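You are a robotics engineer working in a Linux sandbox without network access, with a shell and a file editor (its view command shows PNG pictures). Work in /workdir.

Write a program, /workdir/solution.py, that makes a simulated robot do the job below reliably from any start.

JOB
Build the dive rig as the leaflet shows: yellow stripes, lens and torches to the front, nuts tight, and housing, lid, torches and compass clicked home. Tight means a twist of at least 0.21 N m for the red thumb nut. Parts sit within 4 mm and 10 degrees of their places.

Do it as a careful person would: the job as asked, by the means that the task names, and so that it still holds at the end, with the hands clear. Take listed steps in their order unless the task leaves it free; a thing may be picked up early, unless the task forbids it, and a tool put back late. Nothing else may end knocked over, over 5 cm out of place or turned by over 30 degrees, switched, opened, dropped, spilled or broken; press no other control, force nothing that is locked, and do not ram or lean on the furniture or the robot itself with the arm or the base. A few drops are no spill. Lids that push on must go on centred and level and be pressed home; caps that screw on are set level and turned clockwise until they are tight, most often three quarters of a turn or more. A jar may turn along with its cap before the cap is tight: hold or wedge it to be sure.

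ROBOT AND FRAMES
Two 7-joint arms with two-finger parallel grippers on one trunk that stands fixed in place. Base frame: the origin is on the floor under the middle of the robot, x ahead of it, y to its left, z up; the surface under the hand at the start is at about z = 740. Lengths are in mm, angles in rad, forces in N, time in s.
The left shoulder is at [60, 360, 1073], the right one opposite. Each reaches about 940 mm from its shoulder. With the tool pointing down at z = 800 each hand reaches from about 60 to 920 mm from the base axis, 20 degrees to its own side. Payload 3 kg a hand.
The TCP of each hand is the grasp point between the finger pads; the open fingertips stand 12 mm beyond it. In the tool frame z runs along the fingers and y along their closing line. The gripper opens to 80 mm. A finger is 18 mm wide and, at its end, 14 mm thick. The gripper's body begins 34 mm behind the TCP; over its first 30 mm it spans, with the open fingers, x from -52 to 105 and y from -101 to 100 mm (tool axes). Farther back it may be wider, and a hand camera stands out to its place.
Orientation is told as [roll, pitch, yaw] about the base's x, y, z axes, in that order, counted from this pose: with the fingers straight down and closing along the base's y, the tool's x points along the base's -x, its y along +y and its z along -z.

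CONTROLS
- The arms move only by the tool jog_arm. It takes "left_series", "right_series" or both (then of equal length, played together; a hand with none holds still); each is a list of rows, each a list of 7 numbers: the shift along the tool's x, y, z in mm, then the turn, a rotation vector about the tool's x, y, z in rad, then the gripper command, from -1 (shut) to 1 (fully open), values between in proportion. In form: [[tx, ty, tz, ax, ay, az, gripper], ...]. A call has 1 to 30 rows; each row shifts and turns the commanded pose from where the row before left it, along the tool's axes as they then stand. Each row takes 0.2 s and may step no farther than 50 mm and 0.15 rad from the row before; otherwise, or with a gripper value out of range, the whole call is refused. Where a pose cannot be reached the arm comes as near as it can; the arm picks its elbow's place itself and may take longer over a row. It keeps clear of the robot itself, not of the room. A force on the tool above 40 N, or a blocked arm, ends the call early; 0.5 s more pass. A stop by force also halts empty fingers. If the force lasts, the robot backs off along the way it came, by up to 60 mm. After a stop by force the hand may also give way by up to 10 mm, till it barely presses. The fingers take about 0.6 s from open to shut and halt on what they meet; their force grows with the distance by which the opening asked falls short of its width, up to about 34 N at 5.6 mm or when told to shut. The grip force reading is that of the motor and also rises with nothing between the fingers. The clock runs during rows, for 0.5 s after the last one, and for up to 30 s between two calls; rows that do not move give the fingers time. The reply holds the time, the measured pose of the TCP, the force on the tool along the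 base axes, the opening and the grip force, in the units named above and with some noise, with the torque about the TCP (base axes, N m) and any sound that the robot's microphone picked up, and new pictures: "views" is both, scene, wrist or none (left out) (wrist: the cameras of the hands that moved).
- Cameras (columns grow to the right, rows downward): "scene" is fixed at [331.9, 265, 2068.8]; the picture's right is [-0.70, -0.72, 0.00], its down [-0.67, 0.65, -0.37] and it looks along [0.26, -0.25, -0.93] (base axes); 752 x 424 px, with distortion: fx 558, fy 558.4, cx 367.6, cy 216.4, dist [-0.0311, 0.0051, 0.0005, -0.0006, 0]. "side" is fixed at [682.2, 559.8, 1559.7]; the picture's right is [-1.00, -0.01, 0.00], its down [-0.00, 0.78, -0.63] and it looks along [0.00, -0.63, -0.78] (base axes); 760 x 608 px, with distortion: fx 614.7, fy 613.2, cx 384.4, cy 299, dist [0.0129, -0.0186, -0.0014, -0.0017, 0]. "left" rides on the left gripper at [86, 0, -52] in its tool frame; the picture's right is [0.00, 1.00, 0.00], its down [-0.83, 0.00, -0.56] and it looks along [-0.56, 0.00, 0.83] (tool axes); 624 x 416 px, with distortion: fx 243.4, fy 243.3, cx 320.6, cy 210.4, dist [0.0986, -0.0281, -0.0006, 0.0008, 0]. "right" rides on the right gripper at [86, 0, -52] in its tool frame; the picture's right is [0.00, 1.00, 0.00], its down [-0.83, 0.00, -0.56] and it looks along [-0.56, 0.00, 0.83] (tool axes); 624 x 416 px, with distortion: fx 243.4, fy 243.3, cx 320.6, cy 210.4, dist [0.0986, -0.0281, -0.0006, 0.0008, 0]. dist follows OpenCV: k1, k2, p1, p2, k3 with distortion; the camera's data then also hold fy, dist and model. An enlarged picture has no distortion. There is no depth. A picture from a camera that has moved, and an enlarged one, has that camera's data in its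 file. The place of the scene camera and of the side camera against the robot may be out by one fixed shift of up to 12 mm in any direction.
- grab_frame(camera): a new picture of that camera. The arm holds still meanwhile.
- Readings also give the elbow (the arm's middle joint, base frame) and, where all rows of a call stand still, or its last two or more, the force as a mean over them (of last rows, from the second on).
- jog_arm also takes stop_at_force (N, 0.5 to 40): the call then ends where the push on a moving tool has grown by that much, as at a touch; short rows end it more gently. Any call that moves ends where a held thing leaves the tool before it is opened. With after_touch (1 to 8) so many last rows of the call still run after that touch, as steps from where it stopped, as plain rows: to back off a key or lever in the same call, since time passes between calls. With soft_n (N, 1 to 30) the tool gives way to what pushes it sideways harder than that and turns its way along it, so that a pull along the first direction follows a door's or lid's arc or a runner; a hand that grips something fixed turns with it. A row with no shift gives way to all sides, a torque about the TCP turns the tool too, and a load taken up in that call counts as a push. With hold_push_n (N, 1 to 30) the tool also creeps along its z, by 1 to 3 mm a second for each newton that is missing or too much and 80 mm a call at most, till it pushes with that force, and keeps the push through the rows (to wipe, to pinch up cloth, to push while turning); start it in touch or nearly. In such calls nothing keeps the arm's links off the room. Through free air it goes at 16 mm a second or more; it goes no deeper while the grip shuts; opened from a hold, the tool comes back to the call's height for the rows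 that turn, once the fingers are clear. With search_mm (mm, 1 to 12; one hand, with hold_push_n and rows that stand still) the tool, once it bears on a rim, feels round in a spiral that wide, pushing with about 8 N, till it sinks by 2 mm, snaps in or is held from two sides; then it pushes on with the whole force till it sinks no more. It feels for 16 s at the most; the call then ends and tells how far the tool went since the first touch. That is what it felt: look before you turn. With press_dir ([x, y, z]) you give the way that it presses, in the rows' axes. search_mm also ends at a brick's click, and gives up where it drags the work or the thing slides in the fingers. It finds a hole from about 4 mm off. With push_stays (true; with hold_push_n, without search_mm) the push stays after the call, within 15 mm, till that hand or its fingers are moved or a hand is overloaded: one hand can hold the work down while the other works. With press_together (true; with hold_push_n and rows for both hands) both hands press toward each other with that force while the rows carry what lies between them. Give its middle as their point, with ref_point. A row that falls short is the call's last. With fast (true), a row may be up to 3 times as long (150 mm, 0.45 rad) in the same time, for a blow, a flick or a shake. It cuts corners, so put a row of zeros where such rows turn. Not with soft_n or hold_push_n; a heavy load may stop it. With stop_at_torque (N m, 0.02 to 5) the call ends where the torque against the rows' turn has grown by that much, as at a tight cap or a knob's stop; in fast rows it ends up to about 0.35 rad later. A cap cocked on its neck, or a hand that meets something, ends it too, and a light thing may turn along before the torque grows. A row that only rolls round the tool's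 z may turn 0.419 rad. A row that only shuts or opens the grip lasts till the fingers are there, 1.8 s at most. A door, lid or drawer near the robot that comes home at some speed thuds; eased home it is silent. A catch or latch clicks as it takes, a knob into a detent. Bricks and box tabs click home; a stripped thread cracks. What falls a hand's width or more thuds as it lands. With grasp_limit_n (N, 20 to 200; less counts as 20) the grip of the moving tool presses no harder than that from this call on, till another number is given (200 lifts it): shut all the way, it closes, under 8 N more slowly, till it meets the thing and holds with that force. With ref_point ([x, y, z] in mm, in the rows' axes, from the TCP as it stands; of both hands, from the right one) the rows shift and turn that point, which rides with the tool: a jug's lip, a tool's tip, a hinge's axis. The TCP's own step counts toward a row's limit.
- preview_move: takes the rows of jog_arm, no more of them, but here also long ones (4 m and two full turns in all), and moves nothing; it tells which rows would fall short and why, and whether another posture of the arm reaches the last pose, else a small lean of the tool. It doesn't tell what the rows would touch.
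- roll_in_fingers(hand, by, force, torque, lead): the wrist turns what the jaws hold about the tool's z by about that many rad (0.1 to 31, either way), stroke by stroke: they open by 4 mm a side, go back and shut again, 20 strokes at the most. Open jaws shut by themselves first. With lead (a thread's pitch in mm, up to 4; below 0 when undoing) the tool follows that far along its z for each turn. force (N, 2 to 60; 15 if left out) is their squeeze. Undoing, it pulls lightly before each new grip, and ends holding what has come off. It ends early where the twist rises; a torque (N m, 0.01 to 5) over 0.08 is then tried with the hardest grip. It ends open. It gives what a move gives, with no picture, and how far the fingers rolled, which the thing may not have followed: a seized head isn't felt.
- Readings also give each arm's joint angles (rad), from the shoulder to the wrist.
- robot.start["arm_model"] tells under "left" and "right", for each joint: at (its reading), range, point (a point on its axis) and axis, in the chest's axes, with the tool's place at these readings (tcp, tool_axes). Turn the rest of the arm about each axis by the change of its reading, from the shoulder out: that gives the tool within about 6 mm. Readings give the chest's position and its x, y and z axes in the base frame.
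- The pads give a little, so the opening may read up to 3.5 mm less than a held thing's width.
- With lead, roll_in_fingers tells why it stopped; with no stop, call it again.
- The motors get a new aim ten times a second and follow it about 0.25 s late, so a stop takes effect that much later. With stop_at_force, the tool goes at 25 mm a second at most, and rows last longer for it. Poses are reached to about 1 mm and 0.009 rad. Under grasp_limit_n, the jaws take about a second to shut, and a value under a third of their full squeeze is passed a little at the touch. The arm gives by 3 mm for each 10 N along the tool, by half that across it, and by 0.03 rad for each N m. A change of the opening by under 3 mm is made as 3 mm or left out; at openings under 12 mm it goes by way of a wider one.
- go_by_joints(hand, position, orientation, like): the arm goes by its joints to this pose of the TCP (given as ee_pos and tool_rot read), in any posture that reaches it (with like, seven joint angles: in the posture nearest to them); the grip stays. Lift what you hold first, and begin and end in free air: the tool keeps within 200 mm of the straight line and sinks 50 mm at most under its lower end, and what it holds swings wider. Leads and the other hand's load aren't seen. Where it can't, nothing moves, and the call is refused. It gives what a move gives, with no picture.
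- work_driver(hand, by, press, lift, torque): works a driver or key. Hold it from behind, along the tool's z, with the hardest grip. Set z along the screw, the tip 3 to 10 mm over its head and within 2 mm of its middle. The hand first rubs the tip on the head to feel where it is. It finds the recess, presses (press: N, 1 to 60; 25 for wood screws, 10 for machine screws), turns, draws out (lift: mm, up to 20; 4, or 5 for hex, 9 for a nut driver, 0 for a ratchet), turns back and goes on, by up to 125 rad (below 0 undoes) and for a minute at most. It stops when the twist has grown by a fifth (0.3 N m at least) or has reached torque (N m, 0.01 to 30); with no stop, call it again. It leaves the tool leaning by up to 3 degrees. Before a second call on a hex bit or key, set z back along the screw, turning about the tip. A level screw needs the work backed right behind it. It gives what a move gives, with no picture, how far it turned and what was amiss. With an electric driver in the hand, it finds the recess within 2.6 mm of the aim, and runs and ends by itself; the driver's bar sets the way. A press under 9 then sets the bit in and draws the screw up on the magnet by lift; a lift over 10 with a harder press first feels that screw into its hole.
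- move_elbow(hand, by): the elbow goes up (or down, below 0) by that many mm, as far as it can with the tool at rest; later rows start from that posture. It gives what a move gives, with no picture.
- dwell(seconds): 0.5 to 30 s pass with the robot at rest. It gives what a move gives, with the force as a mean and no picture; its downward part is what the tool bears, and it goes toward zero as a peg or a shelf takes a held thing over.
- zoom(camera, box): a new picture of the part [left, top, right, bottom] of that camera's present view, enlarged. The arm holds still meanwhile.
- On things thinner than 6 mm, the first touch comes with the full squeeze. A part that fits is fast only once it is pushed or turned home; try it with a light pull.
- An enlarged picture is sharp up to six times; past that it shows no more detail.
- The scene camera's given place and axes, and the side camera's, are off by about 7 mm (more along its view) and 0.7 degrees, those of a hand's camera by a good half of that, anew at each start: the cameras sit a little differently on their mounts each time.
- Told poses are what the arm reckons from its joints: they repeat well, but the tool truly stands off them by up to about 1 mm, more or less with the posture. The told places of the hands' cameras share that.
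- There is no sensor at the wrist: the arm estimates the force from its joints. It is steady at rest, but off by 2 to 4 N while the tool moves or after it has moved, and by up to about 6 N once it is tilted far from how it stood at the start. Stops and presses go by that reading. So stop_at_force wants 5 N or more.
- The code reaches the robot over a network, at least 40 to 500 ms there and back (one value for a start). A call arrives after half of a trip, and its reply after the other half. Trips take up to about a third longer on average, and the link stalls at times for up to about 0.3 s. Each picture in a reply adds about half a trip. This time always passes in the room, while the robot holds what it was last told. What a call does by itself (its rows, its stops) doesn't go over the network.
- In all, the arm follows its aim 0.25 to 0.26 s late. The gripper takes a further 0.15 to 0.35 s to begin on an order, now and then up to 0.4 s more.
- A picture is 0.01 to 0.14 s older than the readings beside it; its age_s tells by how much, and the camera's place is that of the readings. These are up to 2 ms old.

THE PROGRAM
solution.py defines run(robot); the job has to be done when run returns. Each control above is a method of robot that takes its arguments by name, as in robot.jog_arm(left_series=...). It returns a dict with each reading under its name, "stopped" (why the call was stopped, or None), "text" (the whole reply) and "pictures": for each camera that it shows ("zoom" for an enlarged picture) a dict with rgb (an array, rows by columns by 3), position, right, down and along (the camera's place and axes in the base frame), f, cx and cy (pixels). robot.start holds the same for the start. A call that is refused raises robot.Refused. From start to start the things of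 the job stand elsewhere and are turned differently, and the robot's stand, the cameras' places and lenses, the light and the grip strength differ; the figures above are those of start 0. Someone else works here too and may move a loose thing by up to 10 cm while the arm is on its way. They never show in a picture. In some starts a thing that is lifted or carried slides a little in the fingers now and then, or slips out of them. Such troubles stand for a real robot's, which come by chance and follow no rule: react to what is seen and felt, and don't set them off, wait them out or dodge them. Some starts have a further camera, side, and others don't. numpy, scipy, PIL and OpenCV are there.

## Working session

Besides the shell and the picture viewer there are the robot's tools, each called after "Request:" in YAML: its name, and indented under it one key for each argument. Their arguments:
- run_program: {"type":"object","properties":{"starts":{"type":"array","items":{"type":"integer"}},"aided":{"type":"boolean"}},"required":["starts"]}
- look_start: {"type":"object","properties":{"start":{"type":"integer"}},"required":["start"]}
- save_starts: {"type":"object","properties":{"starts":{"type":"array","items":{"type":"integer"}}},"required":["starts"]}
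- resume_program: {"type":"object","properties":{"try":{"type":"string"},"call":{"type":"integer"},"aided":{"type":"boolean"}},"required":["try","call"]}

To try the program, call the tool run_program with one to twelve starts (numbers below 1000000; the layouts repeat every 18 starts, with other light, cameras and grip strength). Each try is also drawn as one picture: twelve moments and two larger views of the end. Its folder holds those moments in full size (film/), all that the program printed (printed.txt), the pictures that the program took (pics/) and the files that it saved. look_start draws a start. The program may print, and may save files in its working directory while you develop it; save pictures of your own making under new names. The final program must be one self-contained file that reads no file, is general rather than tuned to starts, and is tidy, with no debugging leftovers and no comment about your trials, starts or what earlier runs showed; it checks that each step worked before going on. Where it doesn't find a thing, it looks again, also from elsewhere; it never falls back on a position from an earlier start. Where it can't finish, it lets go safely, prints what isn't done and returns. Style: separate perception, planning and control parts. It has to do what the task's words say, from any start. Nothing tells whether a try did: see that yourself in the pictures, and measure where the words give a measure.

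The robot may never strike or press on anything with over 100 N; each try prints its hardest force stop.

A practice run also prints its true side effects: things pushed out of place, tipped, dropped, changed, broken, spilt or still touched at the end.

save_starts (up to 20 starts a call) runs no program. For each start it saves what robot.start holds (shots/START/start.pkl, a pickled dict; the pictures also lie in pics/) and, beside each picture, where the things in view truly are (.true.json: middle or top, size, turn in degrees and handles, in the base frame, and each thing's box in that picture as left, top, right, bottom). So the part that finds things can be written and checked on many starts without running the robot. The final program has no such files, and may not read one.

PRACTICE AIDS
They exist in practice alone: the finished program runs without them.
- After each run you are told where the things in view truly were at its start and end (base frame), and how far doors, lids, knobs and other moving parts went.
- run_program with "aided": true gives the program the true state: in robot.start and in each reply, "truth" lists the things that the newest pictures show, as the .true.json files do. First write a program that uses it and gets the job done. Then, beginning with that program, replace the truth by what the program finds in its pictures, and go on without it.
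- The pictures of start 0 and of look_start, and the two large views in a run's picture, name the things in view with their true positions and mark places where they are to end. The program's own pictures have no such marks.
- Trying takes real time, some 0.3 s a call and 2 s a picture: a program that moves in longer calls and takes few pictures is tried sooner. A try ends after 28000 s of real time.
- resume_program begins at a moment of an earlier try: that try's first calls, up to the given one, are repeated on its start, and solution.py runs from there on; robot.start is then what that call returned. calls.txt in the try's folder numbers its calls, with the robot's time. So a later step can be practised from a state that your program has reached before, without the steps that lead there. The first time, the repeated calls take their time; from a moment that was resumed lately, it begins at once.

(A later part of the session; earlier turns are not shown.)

```bash
cd /workdir && cat src/33_scene.py src/40_reach.py
```

```text
# ----------------------------------------------------------------------------
# Perception: the scene
# ----------------------------------------------------------------------------

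SURE = 0.5


@dataclass(eq=False)
class Thing:
    kind: Kind
    pose: np.ndarray
    mounted: bool = False
    failed: list = field(default_factory=list)

    @property
    def body(self):
        return self.kind.shape, self.pose

    @property
    def middle(self):
        return apply(self.pose, self.kind.shape.middle)


class Scene:
    """What is known of the things on the table."""

    def __init__(self):
        self.fixtures = []
        self.things = []

    def named(self, name, mounted=False):
        return [t for t in self.things if t.kind.name == name and t.mounted == mounted]

    def missing(self, kind):
        return kind.count - sum(t.kind is kind for t in self.things)

    def forget(self, thing):
        self.things = [t for t in self.things if t is not thing]

    def bodies(self, but=()):
        return [t.body for t in self.things if t not in but]

    @property
    def bench(self):
        """The place, in front of the trays, at which the rig is built facing the robot."""
        return pose(self.fixtures[0].pose[0, 3] - 250, 0, TABLE, -pi / 2)

    def floor(self, point):
        for tray in self.fixtures[:2]:
            if (np.abs(apply(inv(tray.pose), point)[:2]) < tray.kind.shape.high[:2]).all():
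                return TABLE + TRAY_FLOOR
        return TABLE

    def on_table(self, point):
        """Whether a point is on the table in front of the leaflet."""
        sheet = self.fixtures[2]
        x, y, _ = apply(inv(sheet.pose), point)
        return y < (-8 if abs(x) < sheet.kind.shape.high[0] else 120) and point[0] > 250

    def find_fixtures(self, views):
        """Find the two trays, which face the robot, and the leaflet behind them."""
        trays = []
        for kind, side in ((KINDS["first tray"], 1), (KINDS["second tray"], -1)):
            template = TrayTemplate(kind.shape)
            found = [(*template.best_place(view, pixels, TABLE, (-pi / 2 - 0.1, -pi / 2 + 0.1)), view)
                     for view in views for pixels in patches(view, BEIGE, view.covered([]), 3000)
                     if side * view.on_plane(pixels, TABLE)[:, 1].mean() > 0]
            (x, y, yaw), score, view = max(found, key=lambda f: f[1], default=((0, 0, 0), 0, None))
            if score < 0.35:
                return False
            result = fit_pose([view], [(kind.shape, pose(x, y, TABLE, yaw))], [1, 1, 0, 0, 0, 0.006])
            TRACE(kind.name, score, result)
            trays.append(Thing(kind, result.pose))
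        x, y, _ = (trays[0].pose[:3, 3] + trays[1].pose[:3, 3]) / 2
        sheet = Thing(KINDS["leaflet"], pose(x + 180, y - 54, TABLE, -pi / 2))
        result = fit_pose(views, [sheet.body], [5, 3, 0, 0, 0, 0.01])
        TRACE("leaflet", result)
        if result.edges > 0.5:
            sheet.pose = result.pose
        self.fixtures = trays + [sheet]
        return True

    def guesses(self, view, kind, taken):
        """Poses at which a thing of this kind may stand, going by one picture."""
        if kind.key == STEEL:
            for x, y, _ in ring_centres(view, (22.5, 5.7), TABLE + 13.5, taken):
                yield pose(x, y, TABLE)
            return
        template = (OutlineTemplate if kind.name == "camera" else Template)(kind.shape, pose(), kind.key)
        z = TABLE + TRAY_FLOOR + kind.foot
        for pixels in patches(view, kind.key, taken, 12):
            spots = view.on_plane(pixels, z + template.anchors[:, 2].mean())
            size = norm(spots - spots.mean(axis=0), axis=1).max()
            wanted = norm(template.anchors - template.anchors.mean(axis=0), axis=1).max()
            if not 0.3 * wanted < size < 2 * wanted + 45 or not self.on_table(spots.mean(axis=0)):
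                continue
            yaws = (0, 2 * pi / kind.turns if kind.turns else 0)
            (x, y, yaw), score = template.best_place(view, pixels, z, yaws)
            if score > 0.5:
                yield pose(x, y, z, yaw)
                if kind.key == BLUE:
                    yield pose(x, y, z, yaw + pi)

    def refit(self, views, kind, guess, but=(), loose=1.0):
        """The pose of a thing that rests about as guessed."""
        yaw = loose * 2.5 / kind.shape.radius if kind.turns else 0
        if kind.name == "bar":
            sigma = [2.5 * loose, 2.5 * loose, 4, 0.12, 0.03, yaw]
        else:
            sigma = [2 * loose, 2 * loose, 0.3, 0, 0, yaw]
            guess = raised(guess, self.floor(guess[:3, 3]) + kind.foot - guess[2, 3])
        return fit_pose(views, [(kind.shape, guess)], sigma, self.bodies(but))

    def settled(self, view, kind, guess):
        """A guess, set down on what carries it and fitted to the picture."""
        floor = self.floor(guess[:3, 3]) + kind.foot
        ray = apply(guess, kind.shape.middle) - view.pose[:3, 3]
        return self.refit([view], kind, shifted(guess, ray * (floor - guess[2, 3]) / ray[2]))

    def overlaps(self, kind, T):
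        """Whether a thing at this pose would be where another one is known to be."""
        middle = apply(T, kind.shape.middle)
        return any(norm(apply(t.pose, t.kind.shape.surface) - middle, axis=1).min() < 10
                   or norm(t.middle - middle) < 18 for t in self.things)

    def find(self, views):
        """Add the things that the pictures show and that are not yet known."""
        for kind in KINDS.values():
            if not self.missing(kind):
                continue
            fits = [self.settled(view, kind, guess) for view in views
                    for guess in self.guesses(view, kind, view.covered(self.bodies()))]
            for result in sorted(fits, key=lambda f: -f.score * f.in_picture):
                good = (result.score > SURE and result.in_picture > 0.5 and result.count > 20
                        and self.on_table(result.pose[:3, 3]) and not self.overlaps(kind, result.pose))
                if good and self.missing(kind):
                    TRACE("found", kind.name, result)
                    self.things.append(Thing(kind, result.pose))

    def confirm(self, views, thing):
        """Bring a loose thing's pose up to date, or forget it if it is no longer there."""
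        result = self.refit(views, thing.kind, thing.pose, but=[thing])
        if result.score < SURE:
            again = self.refit(views, thing.kind, thing.pose, but=[thing], loose=3.0)
            result = max(result, again, key=lambda f: f.score)
        TRACE("confirm", thing.kind.name, result)
        if result.score >= SURE and result.count > 20:
            thing.pose = result.pose
            return True
        if result.count > 60 and result.in_picture > 0.6:
            self.forget(thing)
        return False

    def confirm_round(self, views, thing):
        """Confirm a thing and the loose things next to it; take in those that have come there."""
        seen = self.confirm(views, thing)
        for other in list(self.things):
            if other is not thing and not other.mounted and norm(other.middle - thing.middle) < 140:
                self.confirm(views, other)
        self.find(views[:1])
        return seen

    def follow_rig(self, views, loose=1.0):
        """Bring the pose of the rig, with all that is on it, up to date."""
        plates = self.named("base", True) + self.named("bar", True)
        result = fit_pose(views, [t.body for t in plates], loose * np.array([2, 2, 1.2, 0, 0, 0.015]),
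                          self.bodies(but=plates))
        TRACE("rig", result)
        if not result.holds:
            return False
        motion = result.pose @ inv(plates[0].pose)
        for thing in self.things:
            if thing.mounted:
                thing.pose = motion @ thing.pose
        return True

    def follow_carrier(self, views, thing):
        """Take up the play that a part has in its seat on the rig."""
        result = fit_pose(views, [thing.body], [0.6, 0.6, 0.3, 0, 0, 0.6 / thing.kind.shape.radius],
                          self.bodies(but=[thing]))
        TRACE("carrier", thing.kind.name, result)
        if result.holds:
            thing.pose = result.pose

    def follow_held(self, views, thing, tool):
        """Bring the pose of a thing in the fingers up to date; the pads keep it centred and square."""
        roll = 0.04 if thing.kind.name == "compass" else 0.008
        others = self.bodies(but=[thing])

        def attempt(loose, swing=0.0):
            sigma = [1.5 * loose, 0.3, 1.5 * loose, 0.008 * loose, 0.04 * loose, roll]
            guess = tool @ pose(pitch=swing) @ inv(tool) @ thing.pose
            return fit_pose(views, [(thing.kind.shape, guess)], sigma, others, frame=tool)

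        result = attempt(1)
        if result.score < 0.58:
            result = max(result, attempt(3), attempt(5), key=lambda f: f.score)
        if not result.holds:
            result = max((attempt(4, swing) for swing in (-0.3, 0.3, -0.6, 0.6)), key=lambda f: f.score)
        TRACE("held", thing.kind.name, result)
        if result.holds:
            thing.pose = result.pose
        return result.holds

    def over_seat(self, views, thing, seat, entry):
        """The pose of a part that was let go over its seat, if it is seen there or above it."""
        others = self.bodies(but=[thing])

        def attempt(height, loose):
            turn = 0.04 if thing.kind.turns else 0
            sigma = loose * np.array([1, 1, 2.5, 0.03, 0.03, turn])
            return fit_pose(views, [(thing.kind.shape, raised(seat, height))], sigma, others)

        result = attempt(0, 1)
        TRACE("seated", thing.kind.name, result)
        if result.score < SURE:
            result = max(result, *(attempt(h, 2) for h in np.arange(0, entry + 8, 8)), key=lambda f: f.score)
            TRACE("above", thing.kind.name, result)
        return result.pose if result.holds else None


# ----------------------------------------------------------------------------
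# Planning: what an arm reaches, and what the hand would touch
# ----------------------------------------------------------------------------

class Linkage:
    """An arm's joints, for telling which tool poses it reaches with the elbow up."""

    def __init__(self, model, chest):
        self.rest = np.array(model["at"])
        self.low, self.high = np.array(model["range"]).T
        self.points = apply(chest, model["point"])
        self.axes = unit(np.array(model["axis"]) @ chest[:3, :3].T)
        self.tcp = apply(chest, model["tcp"])
        self.tool_axes = np.array(model["tool_axes"]) @ chest[:3, :3].T
        self.side = np.sign(self.points[0, 1])

    def _chain(self, angles):
        """The tool's place and axes, and each joint's axis and point, for many postures."""
        R, shift, axes, points = np.tile(np.eye(3), (len(angles), 1, 1)), 0.0, [], []
        for k, turn in enumerate((angles - self.rest).T):
            axes.append(R @ self.axes[k])
            points.append(R @ self.points[k] + shift)
            R = R @ Rotation.from_rotvec(turn[:, None] * self.axes[k]).as_matrix()
            shift = points[-1] - R @ self.points[k]
        return R @ self.tcp + shift, R @ self.tool_axes.T, np.stack(axes, 1), np.stack(points, 1)

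    def postures(self, tools):
        """Joint angles for each tool pose, and by how many mm they miss it."""
        angles = np.tile(self.rest * [1, 1, 0, 1, 0, 1, 1], (len(tools), 1))
        freedom = np.array([1, 1, 0.15, 1, 1, 1, 0])
        for _ in range(22):
            tcp, R, axes, points = self._chain(angles)
            miss = np.c_[tools[:, :3, 3] - tcp, 200 * (tools[:, :3, 2] - R[:, :, 2])]
            J = np.concatenate([np.cross(axes, tcp[:, None] - points),
                                200 * np.cross(axes, R[:, None, :, 2])], axis=2) * freedom[:, None]
            step = np.linalg.solve(J @ J.swapaxes(1, 2) + 100 * np.eye(7), J @ miss[..., None])[..., 0]
            angles = angles + freedom * step / np.maximum(np.abs(step).max(axis=1, keepdims=True) / 0.3, 1)
        roll = np.arctan2((tools[:, :3, 0] * R[:, :, 1]).sum(axis=1), (tools[:, :3, 0] * R[:, :, 0]).sum(axis=1))
        middle = (self.low[6] + self.high[6]) / 2
        angles[:, 6] = middle + wrap(angles[:, 6] + np.sign(self.axes[6] @ self.tool_axes[2]) * roll - middle)
        return angles, norm(miss, axis=1)

    def strain(self, tools):
        """A cost for each tool pose: 0 where it is easy, infinite where it is out of reach."""
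        angles, miss = self.postures(tools)
        margin = np.minimum(angles - self.low, self.high - angles).min(axis=1)
        across = -self.side * tools[:, 1, 3]
        cost = 2 * ramp(angles[:, 3], 1.1, 0.65) + ramp(margin, 0.45, 0.15) + ramp(across, -100, 200)
        return np.where((miss < 1) & (angles[:, 3] > 0.65) & (margin > 0.15) & (across < 200), cost, np.inf)

    def turn_to(self, start, angles, goal):
        """The change of yaw from one tool pose to another that keeps the wrist in its range."""
        bearing = [np.arctan2(*(T[:2, 3] - self.points[0, :2])[::-1]) for T in (start, goal)]
        wrist = self.postures(goal[None])[0][0, 6] - angles[6]
        likely = bearing[1] - bearing[0] + np.sign(self.axes[6, 2]) * wrist
        return likely + wrap(bearings(goal)[3] - bearings(start)[3] - likely)


def tool_at(x, y, z, yaw=0.0, pitch=0.0, roll=0.0):
    return pose(x, y, z, yaw, pitch, roll) @ TOOL_DOWN


def bearings(tool):
    """The six numbers from which tool_at makes this pose."""
    return np.r_[tool[:3, 3], Rotation.from_matrix((tool @ TOOL_DOWN)[:3, :3]).as_euler("xyz")[::-1]]


class Relief:
    """The height of what stands on the table, on a grid of millimetres.

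    Each layer has a wider margin round things than the one before. The hand
    comes and goes straight up and down, so it is clear where it is above them.
    """
    MARGINS = (1.5, 3, 6, 12)
    CORNER, SIZE = np.array([150, -850]), np.array([1000, 1700])
    CLUTTER = 85.0

    def __init__(self, scene, but=()):
        top = np.zeros(self.SIZE, np.float32)
        for shape, T in scene.bodies(but) + [f.body for f in scene.fixtures]:
            points = apply(T, shape.skin)
            points = points[points[:, 2] > TABLE + TRAY_FLOOR + 0.5]
            np.maximum.at(top, self.cells(points), points[:, 2])
        top = cv2.morphologyEx(top, cv2.MORPH_CLOSE, np.ones((5, 5), np.uint8))
        self.layers = []
        for before, margin in zip((0,) + self.MARGINS, self.MARGINS):
            width = 2 * (int(margin + 0.5) - int(before + 0.5)) + 1
            top = cv2.dilate(top, cv2.getStructuringElement(cv2.MORPH_ELLIPSE, (width, width)))
            self.layers.append(top + margin / 2)
        self.floor = np.full(self.SIZE, TABLE, np.float32)
        sides = []
        for tray in scene.fixtures[:2]:
            rim = apply(tray.pose, np.c_[outline(tray.kind.shape.high[:2], 0, 1)[0], np.zeros(8)])
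            cv2.fillConvexPoly(self.floor, np.int32(self.cells(rim))[::-1].T.copy(), TABLE + TRAY_FLOOR)
            sides.extend(self.cells(rim)[1])
        for beyond in (np.s_[:, :min(sides) - 15], np.s_[:, max(sides) + 15:]):
            for layer in self.layers[2:]:
                layer[beyond] = np.maximum(layer[beyond], TABLE + self.CLUTTER)

    def cells(self, points):
        return tuple(np.clip(np.rint(points[:, :2] - self.CORNER).astype(int), 0, self.SIZE - 1).T)

    def lack(self, points, over_floor):
        """For each layer, how far these points would have to rise to be clear."""
        cells = self.cells(points)
        floor = (self.floor[cells] + over_floor - points[:, 2]).max()
        return np.array([max((layer[cells] - points[:, 2]).max(), floor) for layer in self.layers])

    def hand_lack(self, tool, opening):
        """The lack of the fingers and that of the rest of the hand."""
        return np.array([self.lack(apply(tool, finger_points(opening)), 1.0),
                         self.lack(apply(tool, hand_points()), 6.0)])

    @staticmethod
    def crowding(lack):
        """The cost of the margins that the hand does not keep."""
        weights = np.array([[np.inf, 2.0, 0.8, 0.3], [np.inf, 4.0, 1.5, 0.6]])
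        return float(weights[lack > 1e-3].sum())

    def cruise(self, way, opening, load):
        """The least height of the TCP at which hand and load pass over things all along a way."""
        points = np.concatenate([finger_points(opening)[::3], hand_points()[::2], load])
        return max(T[2, 3] + self.lack(apply(T, points), 15.0)[-1] for T in way) + 12
```

```bash
cd /workdir && cat src/41_grasps.py src/42_steps.py src/50_arm.py
```

```text
# ----------------------------------------------------------------------------
# Planning: grasps
# ----------------------------------------------------------------------------

PAD_MIDDLE = 3.5
WIDEST = 80
ACROSS, ALONG = (0.0,), (pi / 2,)
ALL_ROUND = tuple(np.arange(12) * pi / 12)
PITCHES = np.r_[np.arange(-21, 21) * 0.15, 0.225, -0.225, 0.375]

# Where the pads may hold a thing: its width there, the headings of the closing
# line (0: along the thing's y) and the pads' middle as lists of x, y and z, best first.
PINCHES = {
    "base": [(48, ACROSS, (0, 8, -8, 10, -10), (4,), (23.5, 24.2))],
    "housing": [(38, ACROSS, (0, 3, -3, 6, -6), (0,), (29, 32, 34.5))],
    "camera": [(26, ACROSS, (0, 6, -6, 12, -12), (0,), (37, 40, 30, 22)),
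               (64, ALONG, (0,), (0,), (37, 40, 30, 22))],
    "lid": [(38, ACROSS, (0, 4, -4, 8, -8), (0,), (9.8, 11.2, 12.5, 13.5))],
    "filter": [(4, ACROSS, (0, 5, -5, 10, -10), (0,), (38.5, 40.5, 35))],
    "weight": [(46, ACROSS, (0,), (0,), (9.8, 11.2, 12.5, 13.5))],
    "grip": [(29.4, ACROSS, (0,), (0,), (76, 79, 70))],
    "bar": [(35.8, ACROSS, (0, 8, -8, 16, -16), (0,), (6, 8, 9.8, 11))],
    "nut": [(29.8, ACROSS, (0,), (0,), (11, 12.5, 14))],
    "compass": [(29.8, ALL_ROUND, (0,), (0,), (15, 16.5, 17.5))],
    "float": [(35.8, ACROSS, (0,), (0,), (32, 36, 26))],
    "torch": [(29.8, ALONG, (0,), (2, 6), (44, 47))],
}


@dataclass(eq=False)
class Grasp:
    """The tool's pose in the frame of the thing that it holds."""
    kind: Kind
    tool: np.ndarray
    width: float
    cost: float = 0.0

    @cached_property
    def fouling(self):
        """The cost of the hand's nearness to the thing itself."""
        points = apply(inv(self.tool), self.kind.shape.skin)
        fingers = distance_to(finger_solids(self.width + 2), points)
        hand = distance_to(HAND_SOLIDS, points)
        return 4 * ramp(hand, 9, 2) + ramp(fingers, 0.8, 0.3) if fingers > 0.3 and hand > 2 else np.inf


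@lru_cache(maxsize=None)
def grasps(kind):
    found = []
    for width, headings, xs, ys, zs in PINCHES[kind.name]:
        flips = (0, pi) if kind.turns == 1 else (0,)
        for x, y, (rank, z), yaw, flip, pitch in product(xs, ys, enumerate(zs), headings, flips, PITCHES):
            tool = pose(x, y, z, yaw + flip, pitch) @ TOOL_DOWN @ pose(z=-PAD_MIDDLE)
            cost = 0.07 * (abs(x) + abs(y - ys[0])) + 0.25 * rank + 0.02 * max(width - 50, 0)
            found.append(Grasp(kind, tool, width, cost))
    return found


def symmetries(kind):
    """The turns of a thing that leave it the same."""
    count = kind.turns or 24
    return np.array([pose(yaw=2 * pi * k / count) for k in range(count)])


def tilt(tools):
    """How far tools lean from pointing straight down."""
    return np.arccos(np.clip(-tools[..., 2, 2], -1, 1))


@dataclass
class Pick:
    """How to take a thing: the tool's pose in its frame, and the fingers' opening before."""
    tool: np.ndarray
    opening: float
    cost: float


@dataclass
class Place:
    """Where a thing comes to rest, and how far above that the fingers let go."""
    goal: np.ndarray
    drop: float
    cost: float


@dataclass
class Transfer:
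    arm: object
    grasp: Grasp
    pick: Pick
    place: Place
    cost: float


class Planner:
    """Plans how one thing gets from where it is to another place."""
    LET_GO = 8

    def __init__(self, scene, thing, but=()):
        self.kind, self.thing = thing.kind, thing
        self.relief = Relief(scene, but=[thing, *but])
        self.turns = symmetries(thing.kind)
        self.bench = scene.bench[0, 3]

    def picks(self, start, grasp, strains):
        openings = [(min(round(grasp.width + extra), WIDEST), cost) for extra, cost in ((16, 0), (7, 1))]
        for turn, strain in zip(self.turns, strains):
            for opening, cost in openings if strain < np.inf else ():
                crowding = Relief.crowding(self.relief.hand_lack(start @ turn @ grasp.tool, opening))
                shunned = sum(norm(turn_between(T, start @ turn @ grasp.tool)) < 0.35 for T in self.thing.failed)
                yield Pick(turn @ grasp.tool, opening, strain + cost + crowding + 3 * shunned)
                if crowding < 1:
                    break

    def places(self, goal, tool, width, slide, strains, slack=0.0):
        """Ways to set down what the tool holds; it may slide down the last bit by itself."""
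        for turn, strain in zip(self.turns, strains):
            if strain < np.inf:
                lack = self.relief.hand_lack(goal @ turn @ tool, min(round(width + self.LET_GO), WIDEST))
                lack[:, 0] -= slack
                for drop in {0.0, *lack[(lack > 0) & (lack < slide)]}:
                    yield Place(goal @ turn, drop, strain + Relief.crowding(lack - drop) + 0.05 * drop)

    def strains(self, arm, T, tools):
        """The strain of each tool pose (in the thing's frame) at each of the thing's turns."""
        poses = (T @ self.turns[None] @ np.asarray(tools)[:, None]).reshape(-1, 4, 4)
        strain = np.full(len(poses), np.inf)
        level = np.abs(poses[:, 2, 1]) < 0.45
        strain[level] = arm.linkage.strain(poses[level]) + 0.1 * np.abs(poses[level, 0, 1])
        return strain.reshape(len(tools), -1)

    def transfer(self, arms, goal, slide=0.0, most_tilt=1.1, start=None):
        """The best way to bring the thing to the goal in one grasp, or None."""
        start = self.thing.pose if start is None else start
        tools = np.array([g.tool for g in grasps(self.kind)])
        first, last = tilt(start @ self.turns[:, None] @ tools).min(axis=0), tilt(goal @ tools)
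        limit = min(0.62 + lean(inv(start) @ goal), 1.1)
        usable = np.flatnonzero((first < limit) & (last < min(limit, most_tilt)))
        options = []
        for arm in arms if len(usable) else ():
            for k, here, there in zip(usable, self.strains(arm, start, tools[usable]),
                                      self.strains(arm, goal, tools[usable])):
                own = grasps(self.kind)[k].cost + 1.2 * (first[k] + last[k])
                options.append((own + here.min() + there.min(), own, arm, grasps(self.kind)[k], here, there))
        best = Transfer(None, None, None, None, np.inf)
        for least, own, arm, grasp, here, there in sorted(options, key=lambda option: option[0]):
            if least >= best.cost:
                break
            if least + grasp.fouling >= best.cost:
                continue
            place = cheapest(self.places(goal, grasp.tool, grasp.width, slide, there))
            pick = place and cheapest(self.picks(start, grasp, here))
            if pick and own + grasp.fouling + pick.cost + place.cost < best.cost:
                place.goal = place.goal @ grasp.tool @ inv(pick.tool)
                best = Transfer(arm, grasp, pick, place, own + grasp.fouling + pick.cost + place.cost)
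        return best if best.arm else None

    def place_held(self, arm, tool, width, goal, slide=0.0):
        """The best way to bring the thing to the goal as the hand now holds it, or None."""
        strains = self.strains(arm, goal, [tool])[0]
        turned = np.abs(wrap(np.array([heading(T) for T in self.turns])))
        return cheapest(self.places(goal, tool, width, slide, strains + 3 * turned, slack=2.5))

    def has_room(self, T):
        """Whether the thing could stand at this pose on the bare table."""
        points = apply(T, self.kind.shape.skin)
        cells = self.relief.cells(points)
        return max(self.relief.layers[-1][cells].max(), self.relief.floor[cells].max()) < TABLE + 1

    def resting_places(self):
        """Free places on the table at which the thing could be set down, one list for each side."""
        for side in (1, -1):
            spots = [pose(x, side * y, TABLE) for y in (250, 300, 350, 400) for x in self.bench + np.array([0, 40, -35])]
            for yaw in (-pi / 2, 0, pi / 2, pi)[:4 // (self.kind.turns or 4)]:
                rest = next((T @ pose(yaw=yaw) for T in spots if self.has_room(T @ pose(yaw=yaw))), None)
                if rest is not None:
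                    yield rest

    def by_way_of_table(self, arms, goal, slide, most_tilt):
        """The first of two transfers that bring the thing to the goal with a new grasp between."""
        routes = []
        for rest in self.resting_places():
            first = self.transfer(arms, rest)
            onward = first and self.transfer(arms, goal, slide, most_tilt, start=rest)
            if onward:
                routes.append((first.cost + onward.cost, first))
        return min(routes, key=lambda route: route[0], default=(0, None))[1]


def cheapest(options):
    return min((option for option in options if option.cost < np.inf), key=lambda o: o.cost, default=None)


# ----------------------------------------------------------------------------
# Planning: the steps of the leaflet
# ----------------------------------------------------------------------------

@dataclass(eq=False)
class Step:
    """A part's seat in the frame of the part that carries it.

    entry is the height over the seat at which the two first meet; slide is how
    far the part may slide down by itself where the hand cannot follow; thread is
    how far it has to be screwed down.
    """
    part: str
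    carrier: str
    seat: np.ndarray
    entry: float
    slide: float = 0.0
    clicks: bool = False
    thread: float = 0.0
    hides_rig: bool = False


STEPS = [
    Step("housing", "base", pose(y=4, z=12), 8, clicks=True),
    Step("camera", "housing", pose(z=4), 34, slide=16),
    Step("lid", "housing", pose(z=38), 10, clicks=True),
    Step("filter", "housing", pose(y=-23.5, z=13), 23, slide=19),
    *[Step("weight", "base", T @ pose(z=12), 119, slide=90) for T in both(POST)],
    *[Step("grip", "base", T @ pose(z=24), 107, slide=8) for T in both(POST)],
    Step("bar", "base", pose(z=108), 23, hides_rig=True),
    *[Step("nut", "base", T @ pose(z=116), 15, thread=7.5) for T in both(POST)],
    Step("compass", "bar", pose(z=3), 5, clicks=True),
    *[Step("float", "bar", T @ pose(z=8), 27) for T in both(PIN)],
    *[Step("torch", "bar", T, 8, clicks=True) for T in both(SOCKET)],
]


# ----------------------------------------------------------------------------
# Control: one arm
# ----------------------------------------------------------------------------

class Trouble(Exception):
    """Something did not go as planned."""


class Link:
    """The robot and its newest readings."""

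    def __init__(self, robot):
        self.robot, self.reading = robot, robot.start
        self.clicks = 0

    def call(self, control, **arguments):
        try:
            reply = getattr(self.robot, control)(**arguments)
        except self.robot.Refused as refusal:
            raise Trouble(f"{control} was refused: {refusal}") from None
        if "left_ee_pos" in reply:
            self.reading = reply
        self.clicks += any(line.startswith("heard") and ("snap" in line or "click" in line)
                           for line in reply["text"].splitlines())
        return reply


def eased(length, stride, ramp_rows=3):
    """Shares of a way, row by row, that start and end gently with no row over the stride."""
    for count in range(1, 1000):
        steps = np.minimum(np.minimum(np.arange(count) + 1, count - np.arange(count)), ramp_rows)
        if steps.sum() * stride / ramp_rows >= length:
            return np.cumsum(steps) / steps.sum()


class Arm:
    """An arm with its gripper and its camera."""
    SHUT = 0.0
    FINGER_BOX = [135, 235, 505, 415]

    def __init__(self, link, side):
        self.link, self.side = link, side
        start = link.reading
        chest = pose(*start["chest position"])
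        chest[:3, :3] = np.transpose(start["chest axes"])
        self.linkage = Linkage(start["arm_model"][side], chest)
        self.asked = float(WIDEST)
        self.mount, self.grey = CAMERA_MOUNT, None
        self.load = self.in_hand = self.held_width = None

    def read(self, name):
        return np.array(self.link.reading[f"{self.side}_{name}"])

    @property
    def tool(self):
        return tool_at(*self.read("ee_pos"), *self.read("tool_rot")[::-1])

    @property
    def width(self):
        return float(self.read("width"))

    @property
    def push(self):
        """The upward force on the tool."""
        return float(self.read("ft_force")[2])

    @property
    def holds(self):
        """Whether the fingers still have something between them."""
        return self.width > max(self.held_width - 6, 1.0)

    def jog(self, steps, **options):
        """Play these shifts and turns, a row each. Tells why the arm stopped, if it did."""
        rows = [[*np.round(step, 5).tolist(), self.asked / 40 - 1] for step in steps]
        stopped = None
        while rows and not stopped:
            count = 30 if len(rows) <= 30 or len(rows) > 33 else 26
            stopped = self.link.call("jog_arm", **{f"{self.side}_series": rows[:count]}, **options)["stopped"]
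            rows = rows[count:]
        self.carry_along()
        return stopped

    def follow(self, way, rest=1, **options):
        """Lead the tool through these poses."""
        moves = [inv(A) @ B for A, B in zip([self.tool] + way, way)] + [np.eye(4)] * rest
        return self.jog([np.r_[D[:3, 3], turn_between(np.eye(4), D)] for D in moves], **options)

    def roll(self, angle, stride=0.41, **options):
        """Turn the tool about its own axis; seen from above, a positive angle is clockwise."""
        turns = np.diff(np.r_[0, eased(abs(angle), stride, 2)]) * angle
        return self.jog([[0, 0, 0, 0, 0, turn] for turn in turns], **options)

    def carry_along(self):
        if self.load:
            self.load.pose = self.tool @ self.in_hand

    def line(self, goal, start=None, stride=40.0):
        start = self.tool if start is None else start
        length = max(gap_between(start, goal), stride * norm(turn_between(start, goal)) / 0.1)
        return [blend(start, goal, share) for share in eased(length, stride)]

    def sweep(self, start, goal):
        """A straight way, as a function of its share, on which the wrist turns within its range."""
        a, b = bearings(start), bearings(goal)
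        b[3] = a[3] + self.linkage.turn_to(start, self.read("joint angles"), goal)
        length = max(norm(b[:3] - a[:3]), np.abs(b[3:] - a[3:]).sum() * 45 / 0.14)
        return (lambda share: tool_at(*(a + share * (b - a)))), length

    def go(self, way):
        """Move through free air."""
        def arrived():
            return gap_between(self.tool, way[-1]) < 4 and norm(turn_between(self.tool, way[-1])) < 0.04

        stopped = self.follow(way)
        if not stopped and not arrived() and gap_between(self.tool, way[-1]) < 20:
            stopped = self.follow(self.line(way[-1]))
        if stopped or not arrived():
            raise Trouble(f"the {self.side} arm did not get through ({stopped})")

    def feel(self, goal, force=9.0, slow=0.0):
        """Move straight till a touch, slowly over the last bit. Tells whether it touched."""
        start, length = self.tool, gap_between(self.tool, goal)
        brisk = max(1 - slow / max(length, 0.1), 0.0)
        count = int(max(brisk * length / 8, norm(turn_between(start, goal)) / 0.03)) + 1
        shares = np.r_[np.linspace(0, brisk, count + 1)[1:] if brisk else [],
                       np.linspace(brisk, 1, int(min(slow, length) / 1.2) + 2)[1:] if slow else []]
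        return bool(self.follow([blend(start, goal, share) for share in shares], stop_at_force=force))

    def press(self, force, free):
        """Push down with this force over the free reading, then ease off."""
        self.feel(raised(self.tool, -0.55 * force), float(np.clip(force - self.push + free, 5, 40)), slow=20)
        TRACE("pressed", self.read("ft_force"), self.link.clicks)
        for _ in range(3):
            if self.push - free > 6:
                self.follow([raised(self.tool, 0.4 * (self.push - free))], rest=2)

    def set_fingers(self, opening):
        self.asked = float(np.clip(opening, self.SHUT, WIDEST))
        self.follow([], rest=2)

    def view(self, picture):
        view = View(picture, self.tool @ self.mount, self.grey)
        view.blockers = [(finger_shape(round(self.width)), self.tool)]
        return view

    def wide_view(self):
        return self.view(self.link.call("grab_frame", camera=self.side)["pictures"][self.side])

    def zoomed_view(self, box):
        return self.view(self.link.call("zoom", camera=self.side, box=box)["pictures"]["zoom"])

    def view_of(self, points):
        """An enlarged view that takes in these points."""
        local = apply(inv(self.tool @ self.mount), points)
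        uv = np.clip(local[:, :2] / np.maximum(local[:, 2:], 20) * 243 + [312, 208], 0, [624, 416])
        size = np.clip((np.ptp(uv, axis=0) / [3, 2]).max() * 1.1 + 15, 60, 208) * np.array([3, 2])
        corner = np.clip((uv.min(axis=0) + uv.max(axis=0) - size) / 2, 0, [624, 416] - size)
        return self.zoomed_view(np.r_[corner, corner + size].astype(int).tolist())

    def calibrate(self):
        """Learn how the camera sits and how it shows the table. Tells whether that worked."""
        shots = []
        for opening in (60, 20):
            self.set_fingers(opening)
            picture = self.link.call("zoom", camera=self.side, box=self.FINGER_BOX)["pictures"]["zoom"]
            shots.append((View(picture), (opening + self.width) / 2))
        self.set_fingers(WIDEST)
        self.grey = np.median(self.wide_view().rgb[20:110, 200:420], axis=(0, 1))
        mount = camera_mount(shots)
        self.mount = self.mount if mount is None else mount
        return mount is not None
```

```bash
cd /workdir && cat src/60_job.py
```

```text
# ----------------------------------------------------------------------------
# Control: moving about and looking
# ----------------------------------------------------------------------------

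class Workplace:
    """Both arms and the scene that they work in."""
    SURVEY_BOX = [125, 60, 515, 320]

    def __init__(self, robot):
        self.link = Link(robot)
        self.arms = [Arm(self.link, side) for side in ("left", "right")]
        self.scene = Scene()

    def travel(self, arm, goal):
        """Get the other arm out of the way, and go to the goal or to a safe height above it."""
        for other in self.arms:
            if other is not arm and other.linkage.side * other.tool[1, 3] < 380:
                self.park(other)
        self.cross(arm, goal)

    def cross(self, arm, goal):
        """Rise, and cross over all that is in the way."""
        start, height = arm.tool, TABLE + 200
        if self.scene.fixtures:
            course, length = arm.sweep(start, goal)
            load = apply(arm.in_hand, arm.load.kind.shape.shell[::3]) if arm.load else np.zeros((0, 3))
            height = Relief(self.scene, but=[arm.load]).cruise(
                [course(share) for share in np.linspace(0, 1, int(length / 12) + 2)], round(arm.width), load)
        top, end = (raised(T, max(height - T[2, 3], 0)) for T in (start, goal))
        course, length = arm.sweep(top, end)
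        way = arm.line(top) if gap_between(start, top) > 2 else []
        arm.go(way + [course(share) for share in eased(length, 45)])

    def park(self, arm):
        home = tool_at(340, arm.linkage.side * 400, TABLE + 320)
        self.cross(arm, home)
        easy = arm.linkage.postures(home[None])[0][0]
        if np.abs(arm.read("joint angles") - easy).max() > 0.8:
            self.link.call("go_by_joints", hand=arm.side, position=home[:3, 3].tolist(),
                           orientation=[0, 0, 0], like=easy.tolist())

    def survey(self):
        """Calibrate the cameras and find the trays and the things."""
        wide, close = [], []
        for arm in self.arms:
            for y in (330, 110):
                self.travel(arm, tool_at(610, arm.linkage.side * y, TABLE + 340, pitch=0.22))
                if arm.mount is CAMERA_MOUNT:
                    arm.calibrate()
                wide.append(arm.wide_view())
                close.append(arm.zoomed_view(self.SURVEY_BOX))
            if arm.mount is CAMERA_MOUNT:
                raise Trouble(f"the {arm.side} camera does not show the fingers")
        if not self.scene.find_fixtures(wide):
            raise Trouble("the trays were not found")
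        self.scene.find(close)
        self.scene.find(wide)

    def search(self, kind):
        """Look from place after place till a loose thing of this kind is known."""
        x = self.scene.bench[0, 3]
        for ahead, y in product((200, 20), (110, -110, 330, -330)):
            if self.scene.named(kind.name):
                return
            arm = self.arms[y < 0]
            self.travel(arm, tool_at(x + ahead, y, TABLE + 270, pitch=0.25))
            arm.set_fingers(WIDEST)
            self.scene.find([arm.wide_view()])
        if not self.scene.named(kind.name):
            raise Trouble(f"no {kind.name} was found")

    def follow_rig(self, views):
        if not self.scene.follow_rig(views) and not self.scene.follow_rig(views, 4):
            raise Trouble("the rig is not where it was")


# ----------------------------------------------------------------------------
# Control: taking things and setting them down
# ----------------------------------------------------------------------------

class Handler(Workplace):
    """Moves loose things about."""
    HOVER = 70.0

    def take(self, thing, plan):
        """Pick a thing up. Tells whether it was still where the plan has it."""
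        arm, before = plan.arm, thing.pose
        self.travel(arm, raised(thing.pose @ plan.pick.tool, self.HOVER))
        if not self.scene.confirm_round([arm.wide_view()], thing):
            self.scene.forget(thing)
            return False
        grip = thing.pose @ plan.pick.tool
        lack = Relief(self.scene, but=[thing]).hand_lack(grip, plan.pick.opening)
        TRACE("take", thing.kind.name, arm.side, bearings(grip).round(2), plan.pick.opening, lack[:, 0].round(1))
        if gap_between(before, thing.pose) > 8 or lack[:, 0].max() > 1.5:
            return False
        arm.set_fingers(plan.pick.opening)
        if not arm.feel(raised(grip, 22)):
            if not self.scene.confirm([arm.wide_view()], thing) or gap_between(grip, thing.pose @ plan.pick.tool) > 5:
                arm.go(arm.line(raised(arm.tool, self.HOVER)))
                return False
            grip = thing.pose @ plan.pick.tool
            arm.feel(grip, slow=10)
        if gap_between(arm.tool, grip) > 2.5:
            thing.failed.append(grip)
            arm.go(arm.line(raised(arm.tool, self.HOVER)))
            raise Trouble(f"the hand met something on its way to the {thing.kind.name}")
        arm.set_fingers(arm.SHUT)
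        TRACE("gripped", arm.width, (arm.tool[:3, 3] - grip[:3, 3]).round(1))
        if not -4.5 < arm.width - plan.grasp.width < 1.5 or arm.width < 1:
            thing.failed.append(grip)
            self.let_go(arm, plan.pick.opening)
            raise Trouble(f"the fingers missed the {thing.kind.name}")
        held = inv(plan.pick.tool)
        held[[0, 2], 3] = (inv(arm.tool) @ thing.pose)[[0, 2], 3]
        arm.load, arm.in_hand, arm.held_width = thing, held, arm.width
        if arm.follow(arm.line(raised(arm.tool, 20), stride=10), rest=0):
            raise Trouble(f"the {thing.kind.name} did not come up with the hand")
        return True

    def let_go(self, arm, opening, rise=HOVER):
        arm.set_fingers(opening)
        arm.load = None
        arm.go(arm.line(raised(arm.tool, rise), stride=25))

    def check_hold(self, arm, views):
        """See how the thing sits in the fingers."""
        thing = arm.load
        if not arm.holds or not self.scene.follow_held(views, thing, arm.tool):
            raise Trouble(f"the {thing.kind.name} is not in the fingers as it was")
        arm.in_hand = inv(arm.tool) @ thing.pose

    def set_down(self, arm, goal):
        """Stand the held thing on the table."""
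        thing = arm.load
        self.travel(arm, raised(goal @ inv(arm.in_hand), 25))
        self.check_hold(arm, [arm.wide_view()])
        arm.feel(raised(goal @ inv(arm.in_hand), 10))
        arm.feel(raised(goal @ inv(arm.in_hand), -3), slow=8)
        TRACE("set down", (thing.pose[:3, 3] - goal[:3, 3]).round(1), arm.push)
        if not arm.holds or thing.pose[2, 3] > goal[2, 3] + 8:
            raise Trouble(f"the {thing.kind.name} did not reach the table")
        self.let_go(arm, arm.width + Planner.LET_GO)
        thing.pose = goal
        if not self.scene.confirm([arm.wide_view()], thing):
            raise Trouble(f"the {thing.kind.name} does not stand where it was put")

    def empty_hand(self, arm):
        """Set aside what the hand holds, or take note that it is gone."""
        thing = arm.load
        arm.set_fingers(arm.SHUT)
        if not arm.holds:
            arm.load = None
            self.scene.forget(thing)
            self.travel(arm, raised(arm.tool, max(TABLE + 200 - arm.tool[2, 3], 0)))
            arm.set_fingers(WIDEST)
            self.scene.find([arm.wide_view()])
            return
        planner = Planner(self.scene, thing)
        place = cheapest(filter(None, (planner.place_held(arm, inv(arm.in_hand), arm.width, rest)
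                                       for rest in planner.resting_places())))
        if not place:
            raise Trouble(f"there is no place to set the {thing.kind.name} down")
        self.set_down(arm, place.goal)

    def clear_round(self, thing):
        """Move the nearest loose neighbour of a thing out of its way."""
        others = [t for t in self.scene.things if not t.mounted and t is not thing]
        for other in sorted(others, key=lambda t: norm(t.middle - thing.middle))[:4]:
            planner = Planner(self.scene, other)
            plan = cheapest(filter(None, (planner.transfer(self.arms, rest) for rest in planner.resting_places())))
            if plan:
                if self.take(other, plan):
                    self.set_down(plan.arm, plan.place.goal)
                return
        raise Trouble(f"there is no way to take the {thing.kind.name}")

    def fetch(self, kind, goal, slide=0.0, most_tilt=1.1):
        """Take up a thing of this kind in a grasp that can bring it to the goal."""
        for _ in range(8):
            self.search(kind)
            planners = [Planner(self.scene, thing) for thing in self.scene.named(kind.name)]
            plans = [(p.transfer(self.arms, goal, slide, most_tilt), p.thing) for p in planners]
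            direct = any(plan for plan, _ in plans)
            if not direct:
                plans = [(p.by_way_of_table(self.arms, goal, slide, most_tilt), p.thing) for p in planners]
            plans = [(plan, thing) for plan, thing in plans if plan]
            if not plans:
                self.clear_round(planners[0].thing)
                continue
            plan, thing = min(plans, key=lambda pair: pair[0].cost)
            TRACE("plan", kind.name, direct, round(plan.cost, 1), plan.place.drop)
            if self.take(thing, plan):
                if direct:
                    return plan
                self.set_down(plan.arm, plan.place.goal)
        raise Trouble(f"the {kind.name} could not be taken")


# ----------------------------------------------------------------------------
# Control: putting the parts on the rig
# ----------------------------------------------------------------------------

class Insertion:
    """A held part on its way into its seat."""

    def __init__(self, work, plan, step):
        self.work, self.scene, self.step = work, work.scene, step
        self.arm, self.part = plan.arm, plan.arm.load
        self.carrier = self.scene.named(step.carrier, mounted=True)[0]
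        self.local = inv(self.carrier.pose) @ plan.place.goal
        self.drop = plan.place.drop

    @property
    def seat(self):
        return self.carrier.pose @ self.local

    def above(self, height):
        """The tool's pose when the part is that high over its seat."""
        return raised(self.seat, height) @ inv(self.arm.in_hand)

    @property
    def height(self):
        return self.arm.tool[2, 3] - self.above(0)[2, 3]

    def sight_past(self):
        """See the rig from before and behind it, past a part that hides it from straight above."""
        arm, bench, views = self.arm, self.scene.bench, []
        for side in (1, -1):
            self.work.travel(arm, shifted(self.above(self.step.entry + 25), side * 105 * bench[:3, 1]))
            for view in (arm.wide_view(), arm.view_of(apply(self.carrier.pose, self.carrier.kind.shape.edge))):
                view.blockers.append(self.part.body)
                views.append(view)
        self.work.follow_rig(views)

    def sight(self):
        """See both the held part and the rig in the same pictures."""
        arm, edge = self.arm, self.part.kind.shape.edge
        views = [arm.wide_view(),
                 arm.view_of(np.r_[apply(self.part.pose, edge), apply(raised(self.seat, self.step.entry), edge)])]
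        self.work.check_hold(arm, views)
        if not self.step.hides_rig:
            self.work.follow_rig(views)
        if self.carrier.kind.name != "base":
            self.scene.follow_carrier(views, self.carrier)

    def line_up(self):
        """Bring the part to just over where it enters, and see that the hand can follow it down."""
        arm, entry = self.arm, self.step.entry
        if self.step.hides_rig:
            self.sight_past()
        self.work.travel(arm, self.above(entry + 15))
        for _ in range(4):
            self.sight()
            miss = norm((self.part.pose[:3, 3] - self.seat[:3, 3])[:2])
            TRACE("miss", (self.above(0)[:2, 3] - arm.tool[:2, 3]).round(2), turn_between(arm.tool, self.above(0)).round(3), self.height)
            if self.height < entry + 10 and miss < 1.2 and norm(turn_between(arm.tool, self.above(0))) < 0.025:
                break
            if miss > 3 and self.height > entry + 10:
                arm.go(arm.line(self.above(self.height)))
            arm.feel(self.above(entry + 6))
        place = Planner(self.scene, self.part).place_held(
            arm, inv(arm.in_hand), arm.width, self.seat, self.step.slide)
        TRACE("drop", self.drop, place and place.drop)
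        if not place or norm(turn_between(place.goal, self.seat)) > 0.01:
            raise Trouble(f"the {self.step.part} has slid too far in the fingers")
        self.drop = place.drop
        arm.feel(self.above(entry + 3))

    def lower(self):
        """Lower the part in. Tells whether it went as far as it should."""
        arm, step = self.arm, self.step
        free, clicks = arm.push, self.work.link.clicks
        if not arm.feel(self.above(step.entry - 4), slow=7):
            arm.feel(self.above(self.drop if self.drop > 1.5 else -2), slow=6)
        TRACE("inserted", round(self.height, 1), arm.read("ft_force"), free)
        if not arm.holds:
            raise Trouble(f"the {step.part} slipped out of the fingers")
        if self.height > max(self.drop, step.thread) + 3.2:
            return False
        for force in (30, 36) if step.clicks else ():
            arm.press(force, free)
            if self.work.link.clicks > clicks:
                return True
        return not step.clicks

    def carry_out(self):
        """Put the part in and let go of it."""
        for _ in range(3):
            self.line_up()
            if self.lower():
                self.arm.set_fingers(self.arm.width + Planner.LET_GO)
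                self.arm.load, self.part.pose = None, self.seat
                return
            self.arm.feel(self.above(self.step.entry + 15))
        raise Trouble(f"the {self.step.part} does not go in")


class Builder(Handler):
    """Builds the rig step by step, with one arm at a time."""
    NUT_HOLD = 18.5
    LEAD = 1.25

    def __init__(self, robot):
        super().__init__(robot)
        self.done = {}

    def place_base(self):
        plan = self.fetch(KINDS["base"], self.scene.bench)
        base = plan.arm.load
        self.set_down(plan.arm, plan.place.goal)
        base.mounted = True

    def screw(self, arm, seat):
        """Spin a nut down its post, and tighten it."""
        def centre():
            return tool_at(*seat[:2, 3], seat[2, 3] + self.NUT_HOLD, bearings(arm.tool)[3])

        left = 32.0
        while left > 1.5:
            arm.follow([centre()], rest=0)
            arm.roll(arm.linkage.low[6] + 0.25 - arm.read("joint angles")[6])
            arm.follow([centre()], rest=0)
            arm.set_fingers(28)
            arm.follow([raised(arm.tool, -1)], rest=0)
            wrist = arm.read("joint angles")[6]
            stopped = arm.roll(min(arm.linkage.high[6] - 0.25 - wrist, left), stop_at_torque=0.4)
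            left -= max(arm.read("joint angles")[6] - wrist, 2.0)
            TRACE("stroke", left, stopped)
            arm.set_fingers(36)
        arm.follow([centre()], rest=0)
        for _ in range(3):
            stopped = self.link.call("roll_in_fingers", hand=arm.side, by=12.0, force=25, torque=TORQUE(self), lead=self.LEAD)["stopped"]
            arm.asked = arm.width
            if stopped and "torque asked for" in stopped:
                return
        raise Trouble("the nut does not get tight")

    def mount(self, step):
        carrier = self.scene.named(step.carrier, mounted=True)[0]
        plan = self.fetch(KINDS[step.part], carrier.pose @ step.seat, step.slide, 0.05 if step.thread else 1.1)
        insertion = Insertion(self, plan, step)
        insertion.carry_out()
        arm, part = plan.arm, insertion.part
        if step.thread:
            self.screw(arm, insertion.seat)
        arm.go(arm.line(raised(arm.tool, 45), stride=25))
        views = [arm.wide_view(), arm.view_of(apply(part.pose, part.kind.shape.edge))]
        self.scene.follow_rig(views)
        seen = self.scene.over_seat(views, part, insertion.seat, step.entry)
        if seen is None:
            self.scene.forget(part)
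            raise Trouble(f"the {step.part} is not at its seat")
        part.pose = seen
        if gap_between(seen, insertion.seat) > 3 or lean(seen) > 0.1:
            raise Trouble(f"the {step.part} is not home")
        part.pose, part.mounted = insertion.seat, True

    def persist(self, action, *arguments):
        """Try an action till it works, with empty hands each time."""
        for tries_left in range(4, -1, -1):
            try:
                for arm in self.arms:
                    if arm.load:
                        self.empty_hand(arm)
                return action(*arguments)
            except Trouble as trouble:
                TRACE("TROUBLE", trouble)
                if not tries_left:
                    raise

    def build(self):
        if not self.scene.fixtures:
            self.persist(self.survey)
        CHECKPOINT(self, "base")
        if not self.scene.named("base", mounted=True):
            self.persist(self.place_base)
        for number, step in enumerate(STEPS):
            if number not in self.done:
                CHECKPOINT(self, f"{number}_{step.part}")
                self.persist(self.mount, step)
                self.done[number] = True
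        CHECKPOINT(self, "end")
        for arm in self.arms:
            self.park(arm)


def run(robot):
    Builder(robot).build()
```

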